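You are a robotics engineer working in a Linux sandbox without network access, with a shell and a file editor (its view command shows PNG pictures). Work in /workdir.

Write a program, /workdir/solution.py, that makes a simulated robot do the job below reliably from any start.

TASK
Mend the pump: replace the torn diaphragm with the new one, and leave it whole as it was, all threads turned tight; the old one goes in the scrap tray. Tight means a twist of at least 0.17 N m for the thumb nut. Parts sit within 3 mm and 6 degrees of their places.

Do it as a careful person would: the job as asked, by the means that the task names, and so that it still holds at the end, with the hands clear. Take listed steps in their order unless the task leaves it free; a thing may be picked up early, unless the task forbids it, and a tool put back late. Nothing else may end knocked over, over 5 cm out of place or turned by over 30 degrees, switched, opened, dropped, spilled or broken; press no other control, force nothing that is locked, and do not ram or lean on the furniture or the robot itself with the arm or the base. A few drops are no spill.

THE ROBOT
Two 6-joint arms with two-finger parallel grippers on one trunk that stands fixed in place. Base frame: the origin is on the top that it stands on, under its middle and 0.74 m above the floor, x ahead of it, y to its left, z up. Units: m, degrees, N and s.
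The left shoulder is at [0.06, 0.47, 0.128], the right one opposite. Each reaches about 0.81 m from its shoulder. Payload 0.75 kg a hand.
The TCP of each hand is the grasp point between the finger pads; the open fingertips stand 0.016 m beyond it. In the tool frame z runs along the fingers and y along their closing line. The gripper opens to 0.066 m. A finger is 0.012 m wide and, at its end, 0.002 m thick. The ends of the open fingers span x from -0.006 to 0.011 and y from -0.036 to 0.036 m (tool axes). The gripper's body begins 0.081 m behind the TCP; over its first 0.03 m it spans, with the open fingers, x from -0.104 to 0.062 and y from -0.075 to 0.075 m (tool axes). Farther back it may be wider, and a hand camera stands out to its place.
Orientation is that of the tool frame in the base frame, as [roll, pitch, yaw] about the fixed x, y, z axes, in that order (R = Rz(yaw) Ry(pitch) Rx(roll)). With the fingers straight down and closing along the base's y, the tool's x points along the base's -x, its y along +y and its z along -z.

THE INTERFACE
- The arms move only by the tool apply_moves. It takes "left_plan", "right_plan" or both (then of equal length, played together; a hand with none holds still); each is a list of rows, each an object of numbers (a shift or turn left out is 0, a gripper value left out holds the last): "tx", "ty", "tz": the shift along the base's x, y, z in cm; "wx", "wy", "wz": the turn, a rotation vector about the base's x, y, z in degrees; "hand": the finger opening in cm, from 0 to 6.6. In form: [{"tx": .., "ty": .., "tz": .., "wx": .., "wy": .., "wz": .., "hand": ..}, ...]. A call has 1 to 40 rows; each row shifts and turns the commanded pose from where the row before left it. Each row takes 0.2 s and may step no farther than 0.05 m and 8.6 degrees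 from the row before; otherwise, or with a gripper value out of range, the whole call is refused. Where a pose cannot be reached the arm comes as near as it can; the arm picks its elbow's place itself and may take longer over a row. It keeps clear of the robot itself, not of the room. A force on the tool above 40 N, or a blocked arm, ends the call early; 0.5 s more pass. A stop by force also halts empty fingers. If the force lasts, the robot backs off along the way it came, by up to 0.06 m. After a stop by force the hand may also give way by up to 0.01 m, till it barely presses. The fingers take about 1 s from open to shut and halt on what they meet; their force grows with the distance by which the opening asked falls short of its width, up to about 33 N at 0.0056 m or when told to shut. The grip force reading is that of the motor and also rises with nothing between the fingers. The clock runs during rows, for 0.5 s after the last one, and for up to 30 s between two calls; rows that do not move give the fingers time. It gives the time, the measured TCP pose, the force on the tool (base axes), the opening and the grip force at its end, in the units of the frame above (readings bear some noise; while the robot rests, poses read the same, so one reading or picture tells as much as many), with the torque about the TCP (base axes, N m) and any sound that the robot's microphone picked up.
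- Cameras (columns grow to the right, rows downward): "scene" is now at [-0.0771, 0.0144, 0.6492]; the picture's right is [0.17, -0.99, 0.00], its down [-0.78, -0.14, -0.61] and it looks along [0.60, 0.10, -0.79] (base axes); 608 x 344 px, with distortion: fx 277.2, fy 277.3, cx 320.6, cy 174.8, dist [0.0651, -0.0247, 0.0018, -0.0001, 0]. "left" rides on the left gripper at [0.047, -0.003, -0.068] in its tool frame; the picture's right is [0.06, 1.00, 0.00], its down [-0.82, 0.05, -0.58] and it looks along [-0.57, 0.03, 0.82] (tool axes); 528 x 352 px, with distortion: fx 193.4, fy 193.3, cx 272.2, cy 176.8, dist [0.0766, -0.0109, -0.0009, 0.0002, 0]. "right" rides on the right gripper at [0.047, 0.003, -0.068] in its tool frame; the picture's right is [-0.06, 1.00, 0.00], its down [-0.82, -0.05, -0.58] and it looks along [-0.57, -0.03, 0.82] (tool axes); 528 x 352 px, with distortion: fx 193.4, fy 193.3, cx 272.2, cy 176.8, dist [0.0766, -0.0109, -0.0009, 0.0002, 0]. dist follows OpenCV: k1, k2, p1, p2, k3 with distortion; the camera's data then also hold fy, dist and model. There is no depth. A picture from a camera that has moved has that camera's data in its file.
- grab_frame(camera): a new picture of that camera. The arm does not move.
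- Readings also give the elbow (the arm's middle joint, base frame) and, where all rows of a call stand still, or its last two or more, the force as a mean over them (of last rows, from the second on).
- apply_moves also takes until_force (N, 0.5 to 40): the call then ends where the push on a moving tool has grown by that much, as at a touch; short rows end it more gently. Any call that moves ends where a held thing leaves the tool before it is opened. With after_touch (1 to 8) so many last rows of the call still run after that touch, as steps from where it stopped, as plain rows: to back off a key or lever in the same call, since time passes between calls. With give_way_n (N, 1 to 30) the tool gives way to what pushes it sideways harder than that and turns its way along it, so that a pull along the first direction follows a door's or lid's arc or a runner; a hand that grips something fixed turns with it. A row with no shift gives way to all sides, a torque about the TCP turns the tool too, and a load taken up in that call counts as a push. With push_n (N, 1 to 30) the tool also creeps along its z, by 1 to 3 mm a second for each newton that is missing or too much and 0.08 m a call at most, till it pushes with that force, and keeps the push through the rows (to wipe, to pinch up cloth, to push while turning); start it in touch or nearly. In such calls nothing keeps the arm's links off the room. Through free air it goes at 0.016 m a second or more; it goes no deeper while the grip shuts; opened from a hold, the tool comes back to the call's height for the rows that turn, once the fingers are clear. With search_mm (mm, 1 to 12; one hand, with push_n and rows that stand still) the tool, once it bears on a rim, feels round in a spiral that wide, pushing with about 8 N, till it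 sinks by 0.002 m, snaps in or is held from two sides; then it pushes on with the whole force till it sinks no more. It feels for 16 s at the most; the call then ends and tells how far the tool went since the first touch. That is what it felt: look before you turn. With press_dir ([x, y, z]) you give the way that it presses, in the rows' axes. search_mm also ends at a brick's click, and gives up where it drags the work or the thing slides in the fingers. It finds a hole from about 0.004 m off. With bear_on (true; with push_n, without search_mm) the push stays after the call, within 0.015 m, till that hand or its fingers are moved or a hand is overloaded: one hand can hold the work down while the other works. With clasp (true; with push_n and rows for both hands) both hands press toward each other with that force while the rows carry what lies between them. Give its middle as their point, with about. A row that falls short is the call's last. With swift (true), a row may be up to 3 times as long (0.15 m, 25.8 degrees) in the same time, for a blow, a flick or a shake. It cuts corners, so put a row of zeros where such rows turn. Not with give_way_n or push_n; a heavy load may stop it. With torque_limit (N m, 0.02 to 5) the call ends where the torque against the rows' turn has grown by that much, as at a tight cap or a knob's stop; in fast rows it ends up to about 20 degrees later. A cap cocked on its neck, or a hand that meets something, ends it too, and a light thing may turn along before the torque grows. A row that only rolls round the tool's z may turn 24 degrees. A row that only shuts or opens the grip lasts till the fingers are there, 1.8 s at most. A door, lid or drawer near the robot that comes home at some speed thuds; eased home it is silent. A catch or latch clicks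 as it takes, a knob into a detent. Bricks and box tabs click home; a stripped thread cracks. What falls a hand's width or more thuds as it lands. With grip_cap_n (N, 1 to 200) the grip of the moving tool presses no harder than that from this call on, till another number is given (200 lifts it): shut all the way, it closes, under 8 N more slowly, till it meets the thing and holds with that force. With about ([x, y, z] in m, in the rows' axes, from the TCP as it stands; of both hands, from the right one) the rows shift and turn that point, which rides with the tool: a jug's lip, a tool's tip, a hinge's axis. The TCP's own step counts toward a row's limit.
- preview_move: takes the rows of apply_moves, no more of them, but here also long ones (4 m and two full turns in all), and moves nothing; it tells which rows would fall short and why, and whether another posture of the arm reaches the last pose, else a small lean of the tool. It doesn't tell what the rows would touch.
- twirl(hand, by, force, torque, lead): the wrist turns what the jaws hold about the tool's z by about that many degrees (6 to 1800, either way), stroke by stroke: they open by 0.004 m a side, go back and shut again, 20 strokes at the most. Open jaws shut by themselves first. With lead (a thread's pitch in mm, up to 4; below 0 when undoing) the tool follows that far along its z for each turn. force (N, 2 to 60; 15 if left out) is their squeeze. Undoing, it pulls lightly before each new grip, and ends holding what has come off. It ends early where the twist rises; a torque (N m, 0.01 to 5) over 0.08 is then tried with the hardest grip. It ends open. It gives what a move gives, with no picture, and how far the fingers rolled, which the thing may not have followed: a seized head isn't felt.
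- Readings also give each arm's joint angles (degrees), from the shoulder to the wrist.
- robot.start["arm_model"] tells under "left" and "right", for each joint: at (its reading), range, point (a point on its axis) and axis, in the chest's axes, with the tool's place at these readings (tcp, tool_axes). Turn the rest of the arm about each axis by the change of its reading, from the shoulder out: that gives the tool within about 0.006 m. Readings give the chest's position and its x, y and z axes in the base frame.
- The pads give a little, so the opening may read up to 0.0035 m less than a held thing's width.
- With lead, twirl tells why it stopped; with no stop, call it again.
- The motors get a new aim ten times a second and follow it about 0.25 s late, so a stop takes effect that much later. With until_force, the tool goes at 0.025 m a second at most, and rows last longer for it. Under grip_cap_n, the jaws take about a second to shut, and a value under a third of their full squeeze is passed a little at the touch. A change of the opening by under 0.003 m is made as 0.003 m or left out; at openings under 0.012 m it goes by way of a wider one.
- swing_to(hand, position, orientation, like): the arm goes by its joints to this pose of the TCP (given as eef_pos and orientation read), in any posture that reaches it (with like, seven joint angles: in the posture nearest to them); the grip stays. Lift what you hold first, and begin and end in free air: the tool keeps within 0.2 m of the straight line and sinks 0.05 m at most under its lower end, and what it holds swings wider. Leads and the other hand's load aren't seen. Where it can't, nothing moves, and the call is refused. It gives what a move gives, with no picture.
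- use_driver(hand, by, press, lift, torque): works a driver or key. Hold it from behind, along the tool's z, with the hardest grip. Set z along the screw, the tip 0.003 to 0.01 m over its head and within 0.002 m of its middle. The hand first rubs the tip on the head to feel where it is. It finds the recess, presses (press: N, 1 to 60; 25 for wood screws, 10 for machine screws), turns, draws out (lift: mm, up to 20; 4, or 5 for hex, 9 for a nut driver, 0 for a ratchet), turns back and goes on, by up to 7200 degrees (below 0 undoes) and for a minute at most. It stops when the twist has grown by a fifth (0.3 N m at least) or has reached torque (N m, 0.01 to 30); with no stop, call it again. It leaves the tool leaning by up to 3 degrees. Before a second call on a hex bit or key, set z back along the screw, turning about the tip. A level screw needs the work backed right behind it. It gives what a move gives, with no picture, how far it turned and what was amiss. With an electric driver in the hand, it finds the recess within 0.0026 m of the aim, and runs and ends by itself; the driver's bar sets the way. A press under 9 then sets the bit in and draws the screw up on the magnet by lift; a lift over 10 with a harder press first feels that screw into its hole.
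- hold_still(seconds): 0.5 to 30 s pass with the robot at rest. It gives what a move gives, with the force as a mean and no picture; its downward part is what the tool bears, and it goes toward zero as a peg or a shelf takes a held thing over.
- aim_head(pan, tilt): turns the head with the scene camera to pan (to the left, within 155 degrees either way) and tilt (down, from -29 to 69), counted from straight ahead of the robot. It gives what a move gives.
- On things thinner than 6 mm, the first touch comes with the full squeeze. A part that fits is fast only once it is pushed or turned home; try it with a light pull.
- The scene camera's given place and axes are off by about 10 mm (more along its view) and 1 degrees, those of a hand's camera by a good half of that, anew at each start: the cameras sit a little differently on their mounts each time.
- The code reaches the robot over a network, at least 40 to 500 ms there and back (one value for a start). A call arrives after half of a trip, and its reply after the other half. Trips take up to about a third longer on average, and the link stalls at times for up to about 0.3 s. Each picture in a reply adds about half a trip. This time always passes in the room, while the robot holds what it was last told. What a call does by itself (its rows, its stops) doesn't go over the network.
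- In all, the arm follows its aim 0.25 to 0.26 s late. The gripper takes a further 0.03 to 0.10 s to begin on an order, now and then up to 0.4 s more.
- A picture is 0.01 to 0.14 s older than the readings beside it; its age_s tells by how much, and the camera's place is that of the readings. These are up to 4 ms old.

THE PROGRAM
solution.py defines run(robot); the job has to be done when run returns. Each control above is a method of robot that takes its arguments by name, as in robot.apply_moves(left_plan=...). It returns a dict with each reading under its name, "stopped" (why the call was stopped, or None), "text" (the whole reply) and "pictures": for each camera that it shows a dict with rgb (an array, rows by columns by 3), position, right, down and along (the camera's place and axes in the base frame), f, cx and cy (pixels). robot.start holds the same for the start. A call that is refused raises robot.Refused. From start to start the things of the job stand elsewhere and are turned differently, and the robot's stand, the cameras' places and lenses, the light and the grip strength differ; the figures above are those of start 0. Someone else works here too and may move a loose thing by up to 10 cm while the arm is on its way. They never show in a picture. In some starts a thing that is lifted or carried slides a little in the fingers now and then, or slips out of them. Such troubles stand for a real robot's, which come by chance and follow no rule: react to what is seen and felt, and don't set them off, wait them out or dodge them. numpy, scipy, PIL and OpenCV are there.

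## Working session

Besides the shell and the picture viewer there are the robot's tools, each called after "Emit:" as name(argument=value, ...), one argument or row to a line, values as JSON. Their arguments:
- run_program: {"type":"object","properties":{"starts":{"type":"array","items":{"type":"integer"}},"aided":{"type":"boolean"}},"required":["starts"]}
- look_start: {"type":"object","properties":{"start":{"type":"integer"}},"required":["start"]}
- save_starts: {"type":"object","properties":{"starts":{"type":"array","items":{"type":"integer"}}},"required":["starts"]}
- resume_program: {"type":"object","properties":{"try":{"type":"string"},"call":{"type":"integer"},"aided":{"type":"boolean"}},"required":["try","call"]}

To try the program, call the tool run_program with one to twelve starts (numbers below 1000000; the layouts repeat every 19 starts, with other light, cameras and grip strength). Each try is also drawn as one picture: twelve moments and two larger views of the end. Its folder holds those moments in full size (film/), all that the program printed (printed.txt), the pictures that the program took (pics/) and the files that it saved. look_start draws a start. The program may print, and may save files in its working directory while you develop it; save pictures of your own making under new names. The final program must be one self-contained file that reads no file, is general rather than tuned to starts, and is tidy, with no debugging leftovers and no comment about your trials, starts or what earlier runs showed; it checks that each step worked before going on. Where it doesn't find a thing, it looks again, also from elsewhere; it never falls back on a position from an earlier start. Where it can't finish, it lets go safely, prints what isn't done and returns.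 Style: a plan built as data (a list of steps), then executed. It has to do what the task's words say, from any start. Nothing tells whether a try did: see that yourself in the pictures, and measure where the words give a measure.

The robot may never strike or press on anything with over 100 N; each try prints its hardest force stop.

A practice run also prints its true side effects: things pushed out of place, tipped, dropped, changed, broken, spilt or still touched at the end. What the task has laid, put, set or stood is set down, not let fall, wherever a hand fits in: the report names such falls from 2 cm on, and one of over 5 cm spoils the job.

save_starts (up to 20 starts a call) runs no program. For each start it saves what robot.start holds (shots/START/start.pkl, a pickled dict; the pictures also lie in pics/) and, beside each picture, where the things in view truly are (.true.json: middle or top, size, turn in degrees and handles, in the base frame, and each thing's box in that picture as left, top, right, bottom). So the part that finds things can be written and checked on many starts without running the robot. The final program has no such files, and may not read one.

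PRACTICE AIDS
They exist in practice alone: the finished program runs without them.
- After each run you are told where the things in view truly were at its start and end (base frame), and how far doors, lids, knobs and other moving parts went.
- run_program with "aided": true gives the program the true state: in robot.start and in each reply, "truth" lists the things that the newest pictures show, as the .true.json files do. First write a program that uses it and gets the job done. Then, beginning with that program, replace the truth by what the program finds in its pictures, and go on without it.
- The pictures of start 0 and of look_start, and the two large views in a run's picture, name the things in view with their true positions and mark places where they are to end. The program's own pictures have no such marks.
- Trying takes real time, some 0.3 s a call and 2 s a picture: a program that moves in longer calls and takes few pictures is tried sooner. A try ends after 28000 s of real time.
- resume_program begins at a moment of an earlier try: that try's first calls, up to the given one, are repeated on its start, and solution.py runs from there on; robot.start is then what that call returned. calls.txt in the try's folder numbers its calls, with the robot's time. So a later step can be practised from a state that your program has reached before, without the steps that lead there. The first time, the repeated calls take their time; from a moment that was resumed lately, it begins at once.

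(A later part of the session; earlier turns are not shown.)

```bash
cd /workdir && cat src/a_geometry.py src/b_search.py src/c_edges.py
```

```text
"""Mend the pump: nuts off, head off, torn diaphragm to the tray, new one on, head on, nuts tight.

Things are found by colour patterns and measured by fitting edge models to the hand's pictures.
The same pictures calibrate each arm, so that a part can be put over the studs within a millimetre.
"""
from collections import namedtuple
from functools import cached_property
from itertools import groupby, islice, product

import cv2
import numpy as np
from scipy.sparse.csgraph import dijkstra
from scipy.spatial.transform import Rotation

AXES = np.eye(3)
UP = AXES[2]
DOWNWARD = np.diag([-1.0, 1, -1, 1])


class Setback(Exception):
    """A step did not work this time."""


class NoWay(Setback):
    """An arm cannot get to a pose without touching something."""


# ---------------------------------------------------------------- geometry

def frame(place=(0, 0, 0), axes=AXES):
    pose = np.eye(4)
    pose[:3, 3], pose[:3, :3] = place, axes
    return pose


def turn(vector):
    return cv2.Rodrigues(np.asarray(vector, float))[0]


def upright(place, yaw=0.0):
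    return frame(place, turn(UP * np.radians(yaw)))


def pitched(angle):
    return frame(axes=turn(AXES[1] * np.radians(angle)))


def rotvec(axes):
    return Rotation.from_matrix(axes).as_rotvec()


def inv(pose):
    return frame(-pose[:3, :3].T @ pose[:3, 3], pose[:3, :3].T)


def twist(step):
    return frame(step[:3], turn(step[3:6]))


def untwist(pose):
    return np.r_[pose[:3, 3], rotvec(pose[:3, :3])]


def carry(pose, points):
    return points @ pose[:3, :3].T + pose[:3, 3]


def shifted(pose, by):
    return frame(pose[:3, 3] + by, pose[:3, :3])


def apart(a, b):
    """Shift and turn from pose b to pose a, in the base's axes."""
    return np.r_[a[:3, 3] - b[:3, 3], rotvec(a[:3, :3] @ b[:3, :3].T)]


def distance(a, b):
    """One figure for how far two poses are apart: the shift, with the turn counted at an arm of 3 cm."""
    return np.linalg.norm(apart(a, b) * np.repeat([1, 0.03], 3))


def between(a, b, share):
    step = apart(b, a) * share
    return frame(a[:3, 3] + step[:3], turn(step[3:]) @ a[:3, :3])


def yaw_of(pose):
    return np.degrees(np.arctan2(pose[1, 0], pose[0, 0]))


def lean_of(pose):
    return np.degrees(np.arccos(np.clip(pose[2, 2], -1, 1)))


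def wrap(angle, period=360):
    return (angle + period / 2) % period - period / 2


def span(a, b):
    """Level distance between two poses."""
    return np.linalg.norm(a[:2, 3] - b[:2, 3])


def fingers_down(place, yaw):
    """Tool pose with the fingers straight down and the camera looking along yaw."""
    return upright(place, yaw) @ DOWNWARD


def ramp(value, low, high):
    return np.clip((value - low) / (high - low), 0, 1)


def circle(radius, count, at=(0, 0)):
    angles = np.arange(count) * 2 * np.pi / count
    return np.c_[np.cos(angles), np.sin(angles)] * radius + at


def border(half_x, half_y, count):
    shares = (np.arange(count) + 0.5) / count * 2 - 1
    return np.array([point for u in shares for s in (-1, 1)
                     for point in ((u * half_x, s * half_y), (s * half_x, u * half_y))])


# ---------------------------------------------------------------- pictures and colour search

class View:
    """A picture with its lens, its camera's place and a mask of what hides the scene."""

    def __init__(self, picture, place=None):
        self.picture = picture
        self.height, self.width = picture["rgb"].shape[:2]
        self.image = cv2.GaussianBlur(picture["rgb"].astype(np.float32), (0, 0), 0.6)
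        self.mask = np.zeros((self.height, self.width), np.uint8)
        if place is None:
            axes = np.array([picture[k] for k in ("right", "down", "along")], float).T
            place = frame(picture["position"], Rotation.from_matrix(axes).as_matrix())
        self.place = place

    def project(self, points):
        """Pixels of points given in the camera's frame."""
        lens = self.picture
        depth = np.maximum(points[..., 2], 1e-3)
        x, y = np.clip(points[..., 0] / depth, -1.9, 1.9), np.clip(points[..., 1] / depth, -1.5, 1.5)
        k1, k2, p1, p2, k3 = map(float, lens["dist"])
        r2 = x * x + y * y
        gain = 1 + r2 * (k1 + r2 * (k2 + r2 * k3))
        return np.stack([lens["f"] * (x * gain + 2 * p1 * x * y + p2 * (r2 + 2 * x * x)) + lens["cx"],
                         lens["fy"] * (y * gain + p1 * (r2 + 2 * y * y) + 2 * p2 * x * y) + lens["cy"]], -1)

    def hide(self, shape, pose):
        """Mask a shape that stands at a pose in the camera's frame."""
        for centre, half, rounding in shape.solids():
            corners = centre + (half + rounding + 0.002) * np.array(list(product((-1, 1), repeat=3)))
            cv2.fillConvexPoly(self.mask, cv2.convexHull(self.project(carry(pose, corners)).astype(np.int32)), 1)

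    def pixels(self, points):
        return self.project(carry(inv(self.place), points)).astype(np.float32)

    @cached_property
    def colours(self):
        """How much each pixel looks like each colour; 'shade' is log brightness against the bench."""
        logs = np.log(self.image + 8)
        red, blue, shade = logs[..., 0] - logs[..., 1], logs[..., 2] - logs[..., 1], logs.mean(2)
        green = ramp(-red, 0.1, 0.24) * ramp(-blue, -0.02, 0.08) * ramp(shade, 3.5, 3.9)
        bench = green > 0.9
        shade = shade - (np.median(shade[bench]) if bench.mean() > 0.02 else 4.7)
        yellow = (np.median(blue[bench]) if bench.mean() > 0.02 else -0.2) - blue
        grey = ramp(np.abs(red + 0.03), 0.24, 0.14) * ramp(np.abs(blue), 0.24, 0.14)
        bright = (1 - green) * ramp(shade, 0.3, 0.6)
        brass = (ramp(red - blue, 0.1, 0.4) * ramp(-blue, 0.08, 0.3) * ramp(red, -0.15, -0.03)
                 * ramp(red, 0.8, 0.55) * ramp(shade, -1.0, -0.5))
        glare = ramp(self.image[..., :2].min(2), 215, 245) * ramp(-blue, 0, 0.02)
        maps = dict(green=green, shade=shade,
                    white=grey * ramp(shade, 0.1, 0.6),
                    dark=(1 - green) * ramp(shade, 0.15, -0.25),
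                    red=ramp(red, 0.25, 0.5) * ramp(blue, -0.45, -0.25),
                    blue=ramp(blue, 0.15, 0.4),
                    metal=np.maximum(brass, bright),
                    yellow=np.max([ramp(yellow, 0.12, 0.35), bright * ramp(red - blue, 0.05, 0.15), glare], 0))
        maps["ground"] = np.maximum(green, maps["red"])
        return {name: layer.astype(np.float32) for name, layer in maps.items()}


def top_view(views, colour, points):
    """The mean of a colour at a grid of points over the views that show them, and how many do."""
    total, count = 0, 0
    for view in views:
        pixels = view.pixels(points)
        shown = cv2.remap((view.mask == 0).astype(np.float32), pixels, None, cv2.INTER_NEAREST)
        total = total + shown * cv2.remap(view.colours[colour], pixels, None, cv2.INTER_LINEAR,
                                          borderMode=cv2.BORDER_REPLICATE)
        count = count + shown
    return total / np.maximum(count, 1), count


def level_grid(centre, cells, step, height):
    axis = np.arange(-cells, cells + 1) * step
    x, y = np.meshgrid(axis + centre[0], axis + centre[1])
    return np.stack([x, y, np.full_like(x, height)], -1).astype(np.float32)


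# A cue holds where a colour's mean at some points, less its mean at others, rises from low to high.
Cue = namedtuple("Cue", "colour more less low high")


def at(height, *groups):
    points = np.vstack(groups)
    return np.c_[points, np.full(len(points), height)]


def search(views, cues, centre, radius, step, yaws, base=0.0, count=3):
    """The best (score, pose) pairs of an upright thing whose foot is at the height base."""
    inner = int(radius / step)
    margin = 1 + int(max(np.hypot(*points[:, :2].T).max() for cue in cues
                         for points in (cue.more, cue.less) if points is not None) / step + 0.5)
    size, layers = 2 * inner + 1, {}

    def mean(colour, points, yaw):
        """Over the points that show; where under half of them do, it fades to zero."""
        if points is None:
            return 0
        total = np.zeros((2, size, size), np.float32)
        offsets = np.rint(carry(upright((0, 0, 0), yaw), points)[:, :2] / step).astype(int) + margin
        for (i, j), height in zip(offsets, points[:, 2]):
            if (colour, height) not in layers:
                layer, shown = top_view(views, colour, level_grid(centre, inner + margin, step, base + height))
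                layers[colour, height] = np.array([layer, shown > 0], np.float32)
            total += layers[colour, height][:, j:j + size, i:i + size]
        return total[0] / np.maximum(total[1], len(points) / 2)

    best, best_yaw = np.zeros((size, size), np.float32), np.zeros((size, size))
    for yaw in yaws:
        score = 1
        for cue in cues:
            value = mean(cue.colour, cue.more, yaw) - mean(cue.colour, cue.less, yaw)
            score = score * (0.01 + ramp(value, cue.low, cue.high))
        score = cv2.GaussianBlur(score, (0, 0), 0.6)
        best_yaw[score > best] = yaw
        best = np.maximum(best, score)
    found = []
    for _ in range(count):
        j, i = np.unravel_index(best.argmax(), best.shape)
        place = (centre[0] + (i - inner) * step, centre[1] + (j - inner) * step, base)
        found.append((float(best[j, i]) ** (1 / len(cues)), upright(place, best_yaw[j, i])))
        cv2.circle(best, (int(i), int(j)), margin, 0, -1)
    return found


# ---------------------------------------------------------------- edge models

class Shape:
    """Boxes, cylinders and flat marks, with the points on their edges that a camera may see."""

    def __init__(self, *members):
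        self.boxes, self.cylinders, self.flanks, self.edges = [], [], [], np.zeros((0, 14))
        for shape, offset in members:
            self.boxes += [(centre + offset, half) for centre, half in shape.boxes]
            self.cylinders += [(centre + offset, *rest) for centre, *rest in shape.cylinders]
            self.flanks += [(centre + offset, *rest) for centre, *rest in shape.flanks]
            self.edges = np.vstack([self.edges, shape.edges + np.r_[offset, np.zeros(11)]])

    def add_edge(self, points, along, face_a, face_b, rounding=0.0, crease=True):
        columns = [np.broadcast_to(c, (len(points), np.shape(c)[-1]))
                   for c in (points, along, face_a, face_b, [rounding, crease])]
        self.edges = np.vstack([self.edges, np.hstack(columns)])
        return self

    def box(self, half_x, half_y, foot, top, counts, rounding=0.0, edges="tbv", creases="tbv"):
        """Edges are t(op), b(ottom) and v(ertical); those without a crease show only in outline."""
        centre, half = UP * (foot + top) / 2, np.array([half_x, half_y, (top - foot) / 2])
        self.boxes.append((centre, half))
        for a, side_b, side_c in product(range(3), (-1, 1), (-1, 1)):
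            face_b, face_c = side_b * AXES[(a + 1) % 3], side_c * AXES[(a + 2) % 3]
            sort = "v" if a == 2 else "t" if (face_b + face_c)[2] > 0 else "b"
            if sort in edges:
                shares = np.linspace(-1, 1, counts[a] + 2)[1:-1, None]
                points = centre + (face_b + face_c) * (half - rounding) + shares * AXES[a] * half
                self.add_edge(points, AXES[a], face_b, face_c, rounding, sort in creases)
        return self

    def ring(self, centre, radius, count, face=UP, rim=False):
        outward = at(0, circle(1, count))
        return self.add_edge(centre + radius * outward, np.cross(UP, outward), face, outward if rim else face)

    def cylinder(self, centre, radius, half, axis=2, flank=0):
        centre = np.array(centre, float)
        self.cylinders.append((centre, radius, half, axis))
        if flank:
            self.flanks.append((centre, radius, half, flank))
        return self

    def line(self, a, b, count, face=UP):
        along = np.subtract(b, a)
        return self.add_edge(np.linspace(a, b, count + 2)[1:-1], along / np.linalg.norm(along), face, face)

    def solids(self):
        """Centre, half size and rounding of boxes that enclose the shape."""
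        return [(centre, half, 0.0) for centre, half in self.boxes] + [
            (centre, np.where(AXES[axis], max(half - 0.4 * radius, 0), 0), radius)
            for centre, radius, half, axis in self.cylinders]

    def outline(self, eye):
        """Points and directions of the edges that face the eye."""
        points, along, face_a, face_b, rounding, crease = np.split(self.edges, [3, 6, 9, 12, 13], 1)
        sight = eye - points
        sees_a, sees_b = (sight * face_a).sum(1) > 0, (sight * face_b).sum(1) > 0
        outward = np.cross(along, sight)
        outward *= np.sign((outward * (face_a + face_b)).sum(1))[:, None]
        outward /= np.linalg.norm(outward, axis=1)[:, None] + 1e-12
        both = sees_a & sees_b
        shown = (sees_a ^ sees_b) | (both & (crease[:, 0] > 0))
        points = [(points + rounding * np.where(both[:, None], (face_a + face_b) * 0.707, outward))[shown]]
        along = [along[shown]]
        for centre, radius, half, count in self.flanks:
            toward = (eye - centre) * (1 - UP)
            near = radius / (np.linalg.norm(toward) + 1e-9)
            for side in (-1, 1) if near < 0.66 else ():
                touch = near * (near * toward + side * np.sqrt(1 - near ** 2) * np.cross(UP, toward))
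                points.append(centre + touch + np.linspace(-half, half, count + 2)[1:-1, None] * UP)
                along.append(np.tile(UP, (count, 1)))
        return np.vstack(points), np.vstack(along)

    def hides(self, eye, points, grow=-0.0004):
        """Which of the points lie in or behind this shape, seen from the eye."""
        ray = points - eye
        ray = np.where(np.abs(ray) < 1e-9, 1e-9, ray)
        end, hidden = 1 - 0.0012 / np.linalg.norm(ray, axis=1), np.zeros(len(points), bool)
        for centre, half in self.boxes:
            a, b = (centre - half - grow - eye) / ray, (centre + half + grow - eye) / ray
            enter, leave = np.minimum(a, b).max(1), np.maximum(a, b).min(1)
            hidden |= (enter < leave) & (enter < end) & (leave > 0)
        for centre, radius, half, axis in self.cylinders:
            flat, offset = 1 - AXES[axis], eye - centre
            square, mixed = ray ** 2 @ flat, ray @ (offset * flat)
            root = np.sqrt(np.maximum(mixed ** 2 - square * (offset ** 2 @ flat - (radius + grow) ** 2), 0))
            a, b = (-half - grow - offset[axis]) / ray[:, axis], (half + grow - offset[axis]) / ray[:, axis]
            enter = np.maximum((-mixed - root) / square, np.minimum(a, b))
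            leave = np.minimum((-mixed + root) / square, np.maximum(a, b))
            hidden |= (enter < leave) & (enter < end) & (leave > 0)
        return hidden


def visible_edges(view, shape, pose, covers):
    """Points, pixels and pixel normals of the edges of a shape at a pose in the camera's frame."""
    eye = inv(pose)[:3, 3]
    points, along = shape.outline(eye)
    seen = carry(pose, points)
    pixels = view.project(seen)
    tangent = view.project(carry(pose, points + 1e-4 * along)) - pixels
    length = np.linalg.norm(tangent, axis=1)
    keep = (seen[:, 2] > 0.015) & (pixels > 3).all(1) & (pixels < (view.width - 4, view.height - 4)).all(1)
    keep &= (length * seen[:, 2] > 0.25e-4 * view.picture["f"]) & ~shape.hides(eye, points)
    for cover, cover_pose in covers:
        keep &= ~cover.hides(inv(cover_pose)[:3, 3], carry(inv(cover_pose), seen), 0.0005)
    keep[keep] = view.mask[tuple(np.rint(pixels[keep]).astype(int).T[::-1])] == 0
    return points[keep], pixels[keep], tangent[keep, ::-1] * (1, -1) / length[keep, None]


def nearest_edges(image, pixels, normals, reach):
    """Along each normal, the offset and strength of the likeliest edge in the picture."""
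    steps = np.arange(-reach - 1.5, reach + 1.51, 0.5)
    lines = pixels[:, None] + steps[:, None] * normals[:, None]
    profile = sum(cv2.remap(image, (lines + k * normals[:, None, ::-1] * (1, -1)).astype(np.float32), None,
                            cv2.INTER_CUBIC, borderMode=cv2.BORDER_REPLICATE) for k in (-1, 0, 1)) / 3
    slope = np.linalg.norm(profile[:, 2:] - profile[:, :-2], axis=2)
    left, middle, right, steps = slope[:, :-2], slope[:, 1:-1], slope[:, 2:], steps[2:-2]
    score = ((middle >= left) & (middle > right)) * np.sqrt(middle) * np.exp(-0.5 * (steps / (0.8 * reach)) ** 2)
    pick = np.arange(len(pixels)), score.argmax(1)
    curve = np.minimum(left[pick] - 2 * middle[pick] + right[pick], -1e-6)
    offsets = steps[pick[1]] + 0.5 * np.clip(0.5 * (left[pick] - right[pick]) / curve, -1, 1)
    return offsets, middle[pick] * (score[pick] > 0)


def slopes(function, size):
    """Jacobian at zero."""
    value = function(np.zeros(size))
    return np.stack([(function(step) - value) * 1e5 for step in np.eye(size) * 1e-5], -1)


Fit = namedtuple("Fit", "quality pose information")


def fit_edges(view, shape, pose, guess, spread, reaches, covers):
    """Move a shape from a pose on to the picture's edges, held by a guess with its covariance."""
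    hold = np.linalg.inv(spread)
    for reach in reaches:
        points, pixels, normals = visible_edges(view, shape, pose, covers)
        if len(points) < 20:
            return Fit(0.0, pose, None)
        offsets, strengths = nearest_edges(view.image, pixels, normals, reach)
        moves = slopes(lambda step: (view.project(carry(pose @ twist(step), points)) * normals).sum(1), 6)
        step, strayed = np.zeros(6), untwist(inv(guess) @ pose)
        for scale in (0.9, 0.5, 0.3, 0.3):
            misses = (offsets - moves @ step) / max(scale * reach, 0.4)
            weighted = moves.T * ramp(strengths, 2, 12) / (1 + misses ** 2) ** 2
            step = np.linalg.solve(weighted @ moves + hold, weighted @ offsets - hold @ strayed)
        pose = pose @ twist(step)
    return Fit(np.mean((np.abs(offsets - moves @ step) < 0.8) & (strengths > 4)), pose, weighted @ moves)


def measure(view, shape, guess, spread, covers=(), pinned=None, tries=16, reach=8, enough=0.9):
    """The best fit from several starts; pinned points are known to show near where the guess has them."""
    scatter = spread
    if pinned is not None:
        moves = slopes(lambda step: view.project(carry(guess @ twist(step), pinned)).ravel(), 6)
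        scatter = np.linalg.inv(np.linalg.inv(spread) + moves.T @ moves / 2.0 ** 2)
    chance, best = np.random.default_rng(0), Fit(0.0, guess, None)
    for attempt in range(tries):
        start = guess @ twist(np.linalg.cholesky(scatter) @ chance.normal(size=6) * (attempt > 1))
        reaches = [r for r in (24, 16, 11, 8, 6, 4, 3, 2, 1.5, 1.5) if r <= (reach if attempt % 2 else reach / 2)]
        best = max(best, fit_edges(view, shape, start, guess, spread, reaches, covers), key=lambda fit: fit.quality)
        if attempt and best.quality > enough - 0.02 * min(attempt, 8):
            break
    return best
```

```bash
cd /workdir && cat src/d_parts.py src/f_room.py src/h_plan.py
```

```text
# ---------------------------------------------------------------- the things
# Each thing's frame has its origin under its middle. The pump's x runs along the arrow on its head.

STUD, STUD_TIP = 0.0185, 0.149
DIAPHRAGM_SEAT, HEAD_SEAT = UP * 0.098, UP * 0.110
NUT_SEATS = [np.array([side * STUD, side * STUD, 0.138]) for side in (-1, 1)]
THREAD_LENGTH, THREAD_TURNS, NUT_TOP = 0.005, 6.25, 0.017
DISCS = circle(0.0107, 4)


def stand_shape():
    shape = Shape().box(0.0745, 0.0545, 0, 0.012, (30, 22, 2), 0.001, edges="tb")
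    shape.box(0.04, 0.0295, 0.012, 0.036, (16, 12, 4), 0.002, creases="b")
    shape.cylinder((0, 0, 0.055), 0.017, 0.019, flank=8)
    shape.box(0.024, 0.024, 0.074, 0.098, (12, 12, 5), 0.0015, creases="")
    for x, y, _ in NUT_SEATS:
        shape.cylinder((x, y, 0.123), 0.0025, 0.025, flank=12)
    return shape


def diaphragm_shape():
    shape = Shape().box(0.027, 0.027, 0.0107, 0.012, (14, 14, 1), edges="tb", creases="b")
    shape.box(0.027, 0.027, 0, 0.0107, (10, 10, 2), edges="bv", creases="")
    for centre in at(0.012, DISCS):
        shape.ring(centre, 0.004, 12)
    return shape


def head_shape():
    shape = Shape().box(0.027, 0.027, 0, 0.028, (14, 14, 7), creases="t")
    for side in (-1, 1):
        shape.cylinder((side * 0.038, 0, 0.014), 0.006, 0.011, axis=0)
        shape.ring((side * STUD, side * STUD, 0.028), 0.0033, 12)
        arrow = at(0.028, [(-0.0122, 0), (-0.0122, 0.002), (0.0025, 0.002), (0.0025, 0.0057), (0.0128, 0)])
        for a, b, count in zip(arrow, arrow[1:], (1, 6, 1, 4)):
            shape.line(a * (1, side, 1), b * (1, side, 1), count)
    return shape


def nut_shape():
    shape = Shape().cylinder((0, 0, 0.0109), 0.012, 0.0051, flank=4)
    shape.cylinder((0, 0, 0.003), 0.0064, 0.003, flank=2).ring(UP * 0, 0.0064, 14, -UP, True)
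    shape.ring(UP * 0.0058, 0.012, 32, -UP, True).ring(UP * NUT_TOP, 0.0112, 32, UP, True)
    return shape.ring(UP * NUT_TOP, 0.00265, 12).ring(UP * 0, 0.003, 12, -UP)


def tray_shape():
    end, side = (Shape().box(*half, 0, 0.03, (0, 0, 0), edges="") for half in ((0.002, 0.06), (0.075, 0.002)))
    return Shape(*((wall, s * offset) for wall, offset in ((end, AXES[0] * 0.073), (side, AXES[1] * 0.058))
                   for s in (-1, 1)))


def arrow_cues(top):
    shaft = at(top, [(-0.009, 0), (-0.004, 0), (0.001, 0), (0.005, 0), (0.008, 0)])
    return [Cue("shade", shaft, at(top, border(0.012, 0.011, 3)[::2]), 0.1, 0.9),
            Cue("shade", at(top, [(0.004, 0.003), (0.004, -0.003)]),
                at(top, [(-0.007, 0.004), (-0.007, -0.004)]), -0.5, 0.6)]


def square_cues(top):
    inside = at(top, border(0.023, 0.023, 4))
    return [Cue("ground", at(top, border(0.034, 0.034, 4)), inside, 0.2, 0.9), Cue("dark", inside, None, -0.3, 0.8)]


def disc_cues():
    plain = at(0.012, border(0.02, 0.02, 2), circle(0.015, 8)[1::2])
    return [Cue("shade", at(0.012, [disc]), plain, 0.1, 0.6) for disc in DISCS]


def on_leaflet(across, heights):
    return np.array([(x, -0.0965 + 0.137 * z / 0.265, z) for x in across for z in heights])


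def leaflet_cues():
    across, upward = np.linspace(-0.19, 0.19, 9), (0.04, 0.09, 0.14, 0.19, 0.24)
    return [Cue("white", on_leaflet(across, upward), None, 0.05, 0.7),
            Cue("green", at(0, np.c_[across, np.full(9, -0.112)]), on_leaflet(across, [0.012]), -0.2, 1),
            Cue("green", at(0, border(0.228, 0.115, 6)), at(0, border(0.195, 0.082, 6)), 0, 0.7),
            Cue("white", on_leaflet(across, [0.252]), on_leaflet(across, [0.285]), -0.3, 0.8)] + [
        Cue("white", on_leaflet([s * 0.198], upward), on_leaflet([s * 0.225], upward), -0.4, 0.9) for s in (-1, 1)]


def sample(view, pose, points):
    """Log colours of the picture at points of a thing whose pose is in the camera's frame."""
    pixels = view.project(carry(pose, points))[None].astype(np.float32)
    return np.log(cv2.remap(view.image, pixels, None, cv2.INTER_LINEAR, borderMode=cv2.BORDER_REPLICATE)[0] + 8)


def arrow_shown(view, pose):
    """How clearly the head's arrow points along x."""
    wings = at(0.028, [(0.0038, 0.0033), (0.0038, -0.0033), (-0.011, 0.0012), (-0.011, -0.0012)])
    return sample(view, pose, wings).mean()


def holes_shown(view, pose):
    """How clearly the diaphragm's holes lie on the diagonal of the studs."""
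    total = 0
    for x, y, _ in NUT_SEATS:
        around = np.median(sample(view, pose, at(0.012, circle(0.0052, 12, (x, y)))), axis=0)
        inside = sample(view, pose, at(0.012, circle(0.001, 4, (x, y)), circle(0.0024, 12, (x, y))))
        total += np.linalg.norm(inside - around, axis=1).mean()
    return total


def bore_shown(view, pose):
    """How clearly the nut's bore shows in whichever end faces the camera."""
    eye = inv(pose)[:3, 3]
    height = NUT_TOP * (eye[2] > 0)
    if abs(eye[2] - height) < 0.25 * np.linalg.norm(eye):
        return 0
    around = np.median(sample(view, pose, at(height, circle(0.0045, 12))).mean(1))
    return ramp(around - sample(view, pose, at(height, circle(0.0012, 6))).mean(), 0.1, 0.9)


def nut_cues():
    return [Cue("yellow", at(0.012, circle(0.007, 8)), at(0.012, circle(0.02, 12)), 0.1, 0.9),
            Cue("metal", at(NUT_TOP, circle(0.006, 8)), at(NUT_TOP, circle(0.018, 12)), -0.1, 0.5)]


# yaws: tried by the search; alike: turns that only `mark` tells apart; same: turns that change nothing;
# grasps: the hand's yaws on it; tilts: the ways in which it can lie;
# middle: the height in it that the pads take; depth: how far that is beyond the TCP.
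Kind = namedtuple("Kind", "shape cues yaws alike mark same grasps tilts width opening middle depth")
ANY_YAW = range(0, 360, 30)
NUT = Kind(nut_shape(), nut_cues(), [0], [0], bore_shown, ANY_YAW, ANY_YAW, [0, 45, 90, 180],
           0.023, 0.042, 0.011, 0.009)
DIAPHRAGM = Kind(diaphragm_shape(), disc_cues() + square_cues(0.012), range(0, 90, 10), [0, 90], holes_shown,
                 [0, 180], [0, 90, 180, 270], [0], 0.054, 0.066, 0.006, 0.013)
HEAD = Kind(head_shape(), arrow_cues(0.028) + square_cues(0.028), range(0, 360, 10), [0, 180], arrow_shown,
            [0], [0, 180], [0], 0.054, 0.066, 0.014, 0.013)
STAND, TRAY, TRAY_FLOOR = stand_shape(), tray_shape(), 0.004
TRAY_OUTLINE = Shape().box(0.075, 0.06, 0, 0.03, (30, 24, 2), creases="")
PUMP_CUES = arrow_cues(0.138) + [
    Cue("metal", at(0.1545, circle(0.008, 8, seat[:2])), at(0.138, circle(0.004, 4, seat[:2] * (1, -1))), 0, 0.9)
    for seat in NUT_SEATS] + [
    Cue("white", at(0.012, border(0.066, 0.046, 4)), None, 0, 0.8),
    Cue("green", at(0.012, border(0.088, 0.068, 4)), None, 0.1, 0.9),
    Cue("blue", at(0.036, border(0.033, 0.023, 4)), None, 0, 0.5)]
TRAY_CUES = [Cue("red", at(0.03, border(0.07, 0.055, 5)), None, 0.1, 1),
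             Cue("red", at(0.03, border(0.072, 0.057, 8)), at(0.03, border(0.079, 0.064, 8)), 0, 1)]


def facing(kind, view, pose):
    """Of the turns that leave a thing's outline the same, the one that its marks speak for."""
    return max((upright(UP * 0, yaw) for yaw in kind.alike), key=lambda turned: kind.mark(view, pose @ turned))


def heights(kind, pose):
    return carry(pose, kind.shape.edges[:, :3])[:, 2]


def lying(kind, place, yaw=0.0, tilt=0.0):
    """The pose of a thing that is tipped toward a yaw and touches the ground, with its middle over a place."""
    tipped = pitched(tilt) @ frame(-UP * kind.middle)
    return upright(place, yaw) @ shifted(tipped, -UP * heights(kind, tipped).min())


def nut_lies(view, place):
    """A pose near a place for each way that a nut can lie, and a view's votes for them, by silhouette and bore."""
    lies = [lying(NUT, place, yaw, tilt) for tilt in NUT.tilts for yaw in (range(0, 360, 15) if tilt % 180 else [0])]
    step, eye, areas, poses = 0.0008, view.place[:3, 3], [], []
    wide, narrow = (level_grid(place[:2], cells, step, place[2] + NUT.middle) for cells in (42, 28))
    yellow, shown = top_view([view], "yellow", wide)
    beyond = eye + 1.5 * (narrow.reshape(-1, 3) - eye)
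    for lie in lies:
        figure = NUT.shape.hides(carry(inv(lie), eye), carry(inv(lie), beyond), 0).reshape(narrow.shape[:2])
        match = cv2.matchTemplate(shown * (2 * yellow - 1), figure.astype(np.float32), cv2.TM_CCORR)
        _, area, _, cell = cv2.minMaxLoc(match)
        areas.append(area * step ** 2)
        poses.append(shifted(lie, np.r_[np.subtract(cell, 14) * step, 0]))
    marks = [0.2 * bore_shown(view, inv(view.place) @ pose) + 0.05 * (lean_of(pose) < 1) for pose in poses]
    return poses, (np.array(areas) / max(*areas, 300e-6) + marks) * shown[24:-24, 24:-24].mean() ** 4


def tilt_of(kind, pose):
    """The way of lying that is nearest to a pose."""
    return min(kind.tilts, key=lambda tilt: abs(tilt - lean_of(pose)))


class Thing:
    """A part of the pump: on a seat there, in a hand, loose at a pose, or astray since it was at that pose."""

    def __init__(self, name, kind, home):
        self.name, self.kind, self.home = name, kind, home
        self.last_view = None
        self.place(seat=home)

    def place(self, pose=None, seat=None, laid=False, astray=False):
        """Note where it has got to. What is laid is known to stand upright on level ground."""
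        self.pose, self.seat, self.laid, self.astray, self.votes = pose, seat, laid, astray, 0
# ---------------------------------------------------------------- keeping clear

Block = namedtuple("Block", "pose centre half rounding")
BENCH = Block(np.eye(4), -UP, np.array([9, 9, 1.0]), 0.025)
POLE = [Block(np.eye(4), UP * 0.02, UP * 0.02, 0.058),
        Block(frame((-0.095, 0, 0.345), turn((0, -0.333, 0))), np.zeros(3), UP * 0.29, 0.038)]
BOARD = frame((0, -0.028, 0.1325), turn((-0.477, 0, 0)))
LEVELS = [(0.09, 0.6), (0.14, 0.6), (0.21, 0.6), (0.26, 0.6), (0.33, 0.6), (0.22, 0.3), (0.33, 0.3)]
SHEET = Shape().box(0.235, 0.02, -0.174, 0.174, (0, 0, 0), edges="")


def leaflet_blocks(pose):
    return [Block(pose @ BOARD, np.array([0, 0.03, 0]), np.array([0.21, 0.03, 0.149]), 0.02),
            Block(pose, UP * 0.01, np.array([0.21, 0.0965, 0.01]), 0.02)]


def shell(low, high):
    """Points on the faces of a box."""
    axes = [np.linspace(a, b, int((b - a) / 0.014) + 2) for a, b in zip(low, high)]
    points = np.array(list(product(*axes)))
    return points[(np.isclose(points, low) | np.isclose(points, high)).any(1)]


GRIPPER = np.vstack([shell((-0.03, -0.076, -0.103), (0.03, 0.076, -0.068)),
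                     shell((0.03, -0.014, -0.092), (0.063, 0.014, -0.064)),
                     shell((-0.108, -0.026, -0.145), (-0.03, 0.026, -0.09)),
                     shell((-0.033, -0.033, -0.2), (0.033, 0.033, -0.1))])
FINGER = np.vstack([np.linspace(a, b, 7) for a, b in (
    ((0.009, 0.003, 0.016), (0.028, 0.034, -0.06)), ((-0.002, 0.003, 0.016), (-0.028, 0.034, -0.06)),
    ((0.003, 0, 0.016), (0, 0, -0.06)))])


def clearances(arm, postures, blocks, gap=0.066):
    """For each posture, the least distance from the arm, its hand and its load to the blocks."""
    hand = [GRIPPER] + [(FINGER + AXES[1] * gap / 2) * (1, side, 1) for side in (-1, 1)]
    for centre, half, rounding in arm.load.kind.shape.solids() if arm.load else ():
        hand.append(carry(arm.grip, shell(centre - half - 0.8 * rounding, centre + half + 0.8 * rounding)))
    hand, bodies = np.vstack(hand), []
    for joints in postures:
        pose, points, _ = arm.chain.links(joints + arm.calibration.state[:6])
        bodies.append(np.vstack([carry(pose, hand), *np.linspace(points[1:4], points[2:5], 10)]))
    bodies, thickness = np.array(bodies), np.r_[np.zeros(len(hand)), np.full(30, 0.035)]
    least = np.full(len(bodies), np.inf)
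    for pose, centre, half, rounding in blocks:
        beyond = np.abs(carry(inv(pose), bodies) - centre) - half
        outside = np.linalg.norm(np.maximum(beyond, 0), axis=2) + np.minimum(beyond.max(2), 0)
        least = np.minimum(least, (outside - thickness).min(1) - rounding)
    return least


def room(arm, poses, blocks, gap=0.066):
    """The clearance at the tightest of some tool poses; below zero if one is out of reach."""
    postures = [arm.posture(pose) for pose in poses]
    return -1 if any(joints is None for joints in postures) else clearances(arm, postures, blocks, gap).min()


def choose(arm, options, blocks, gap=0.066, least=0.004):
    """Of (tool pose, handicap, value) options, the value whose pose has most room, straight down to it."""
    best = (-np.inf, None)
    for pose, handicap, value in sorted(options, key=lambda option: option[1]):
        if 0.03 - handicap > best[0] and (posture := arm.posture(pose)) is not None:
            clear = room(arm, [shifted(pose, UP * height) for height in (0, 0.02, 0.045)], blocks, gap)
            merit = min(clear, 0.03) - handicap - 0.002 * abs(posture[5]) - 0.001 * abs(posture[5] - arm.joints[5])
            if clear > least and merit > best[0]:
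                best = (merit, value)
    return best[1]


def raised(arm, joints, height, reach):
    """A posture with the same bearing and roll, the fingers down, at least so high and at most so far out."""
    chain, place = arm.chain, arm.chain.pose(joints)[:3, 3]
    lifted, outward = np.r_[place[:2], max(place[2], height)], (place - chain.shoulder) * (1, 1, 0)
    yaw = chain.bearing(place) + np.degrees(joints[5]) * chain.anticlockwise
    for inward in np.arange(max(1 - reach / np.linalg.norm(outward), 0), 0.7, 0.04):
        if (posture := chain.posture(fingers_down(lifted - outward * inward, yaw))) is not None:
            return posture
    return None


def cheapest_path(arm, stops, blocks, least):
    """The way from the first posture to the second through others; a leg is checked only once it is wanted."""
    def tolls(postures):
        clear = clearances(arm, postures, blocks, arm.gap)
        return np.where(clear > least, 20 * ramp(clear, 0.03, -0.07) ** 2, np.inf)

    stops = np.array([q for q in stops if q is not None])
    lengths = np.linalg.norm((stops[:, None] - stops) * (0.45, 0.45, 0.35, 0.2, 0.2, 0.1), axis=2)
    costs, checked = 0.03 + lengths + np.add.outer(*[tolls(stops) / 2] * 2), lengths < 0.02
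    for _ in range(800):
        path, onward = [0], dijkstra(costs + 0.1 * lengths * ~checked, indices=1, return_predecessors=True)[1]
        while onward[path[-1]] >= 0:
            path.append(onward[path[-1]])
        legs = [leg for leg in zip(path, path[1:]) if not checked[leg]]
        if not legs:
            return list(stops[path[1:]])
        a, b = min(legs, key=min)
        costs[[a, b], [b, a]] += tolls(np.linspace(stops[a], stops[b], int(lengths[a, b] / 0.02) + 2)[1:-1]).sum()
        checked[[a, b], [b, a]] = True
    return []


def best_route(arm, goal, blocks):
    """Postures that lead to the goal, short and clear: over the two ends or, failing that, by stops all about."""
    ends, blocks, chance = [arm.joints, goal], blocks + [BENCH], np.random.default_rng(0)
    at_ends = clearances(arm, ends, blocks, arm.gap).min() - 0.003
    stops = ends + [raised(arm, np.r_[a[:5], b[5]], *level) for a, b in product(ends, ends) for level in LEVELS]
    about = (raised(arm, end + chance.normal(size=6) * (0.3, 0, 0, 0, 0, 0.7), *chance.uniform((0, 0.25), (0.33, 0.9)))
             for end in ends * 70)
    return (cheapest_path(arm, stops, blocks, min(at_ends, 0.012))
            or cheapest_path(arm, [*stops, *about], blocks, min(at_ends, 0.003)))


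# ---------------------------------------------------------------- the plan

Step = namedtuple("Step", "words action arguments", defaults=[()])
ATTEMPTS = 9


def make_plan(job):
    first, second = job.nuts
    return [
        Step("find the leaflet, to keep clear of it", job.find_leaflet),
        Step("find the pump and the tray", job.survey),
        Step("measure the pump", job.measure_pump),
        Step("find the new diaphragm", job.find, [job.new]),
        Step("take the first nut off", job.lay_aside, [first]),
        Step("take the second nut off", job.lay_aside, [second]),
        Step("part the head from the torn diaphragm", job.part_head),
        Step("lay the head aside", job.lay_aside, [job.head]),
        Step("put the torn diaphragm in the scrap tray", job.scrap, [job.torn]),
        Step("fit the new diaphragm", job.fit, [job.new]),
        Step("put the head back", job.fit, [job.head]),
        Step("put the first nut on and run it down", job.run_down, [first]),
        Step("put the second nut on and run it down", job.run_down, [second]),
        Step("tighten the first nut", job.tighten, [first]),
        Step("tighten the second nut", job.tighten, [second]),
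        Step("take the hands clear", job.rest_both),
    ]


def carry_out(job, step, troubled=False):
    """Do a step, going at it again after each setback. True if it worked."""
    for _ in range(ATTEMPTS):
        try:
            if troubled:
                job.recover()
            step.action(*step.arguments)
            return True
        except (Setback, job.robot.Refused, ValueError) as trouble:
            print(f"{step.words}: {trouble}")
            troubled = True
    return False


def run(robot):
    job = Job(robot)
    plan = make_plan(job)
    for index, step in enumerate(plan):
        if not carry_out(job, step):
            for last in (Step("set down what is held", job.empty_hands), plan[-1]):
                carry_out(job, last, troubled=True)
            print("Not done:", "; ".join(left.words for left in plan[index:]))
            return
    print("The pump is mended.")
```

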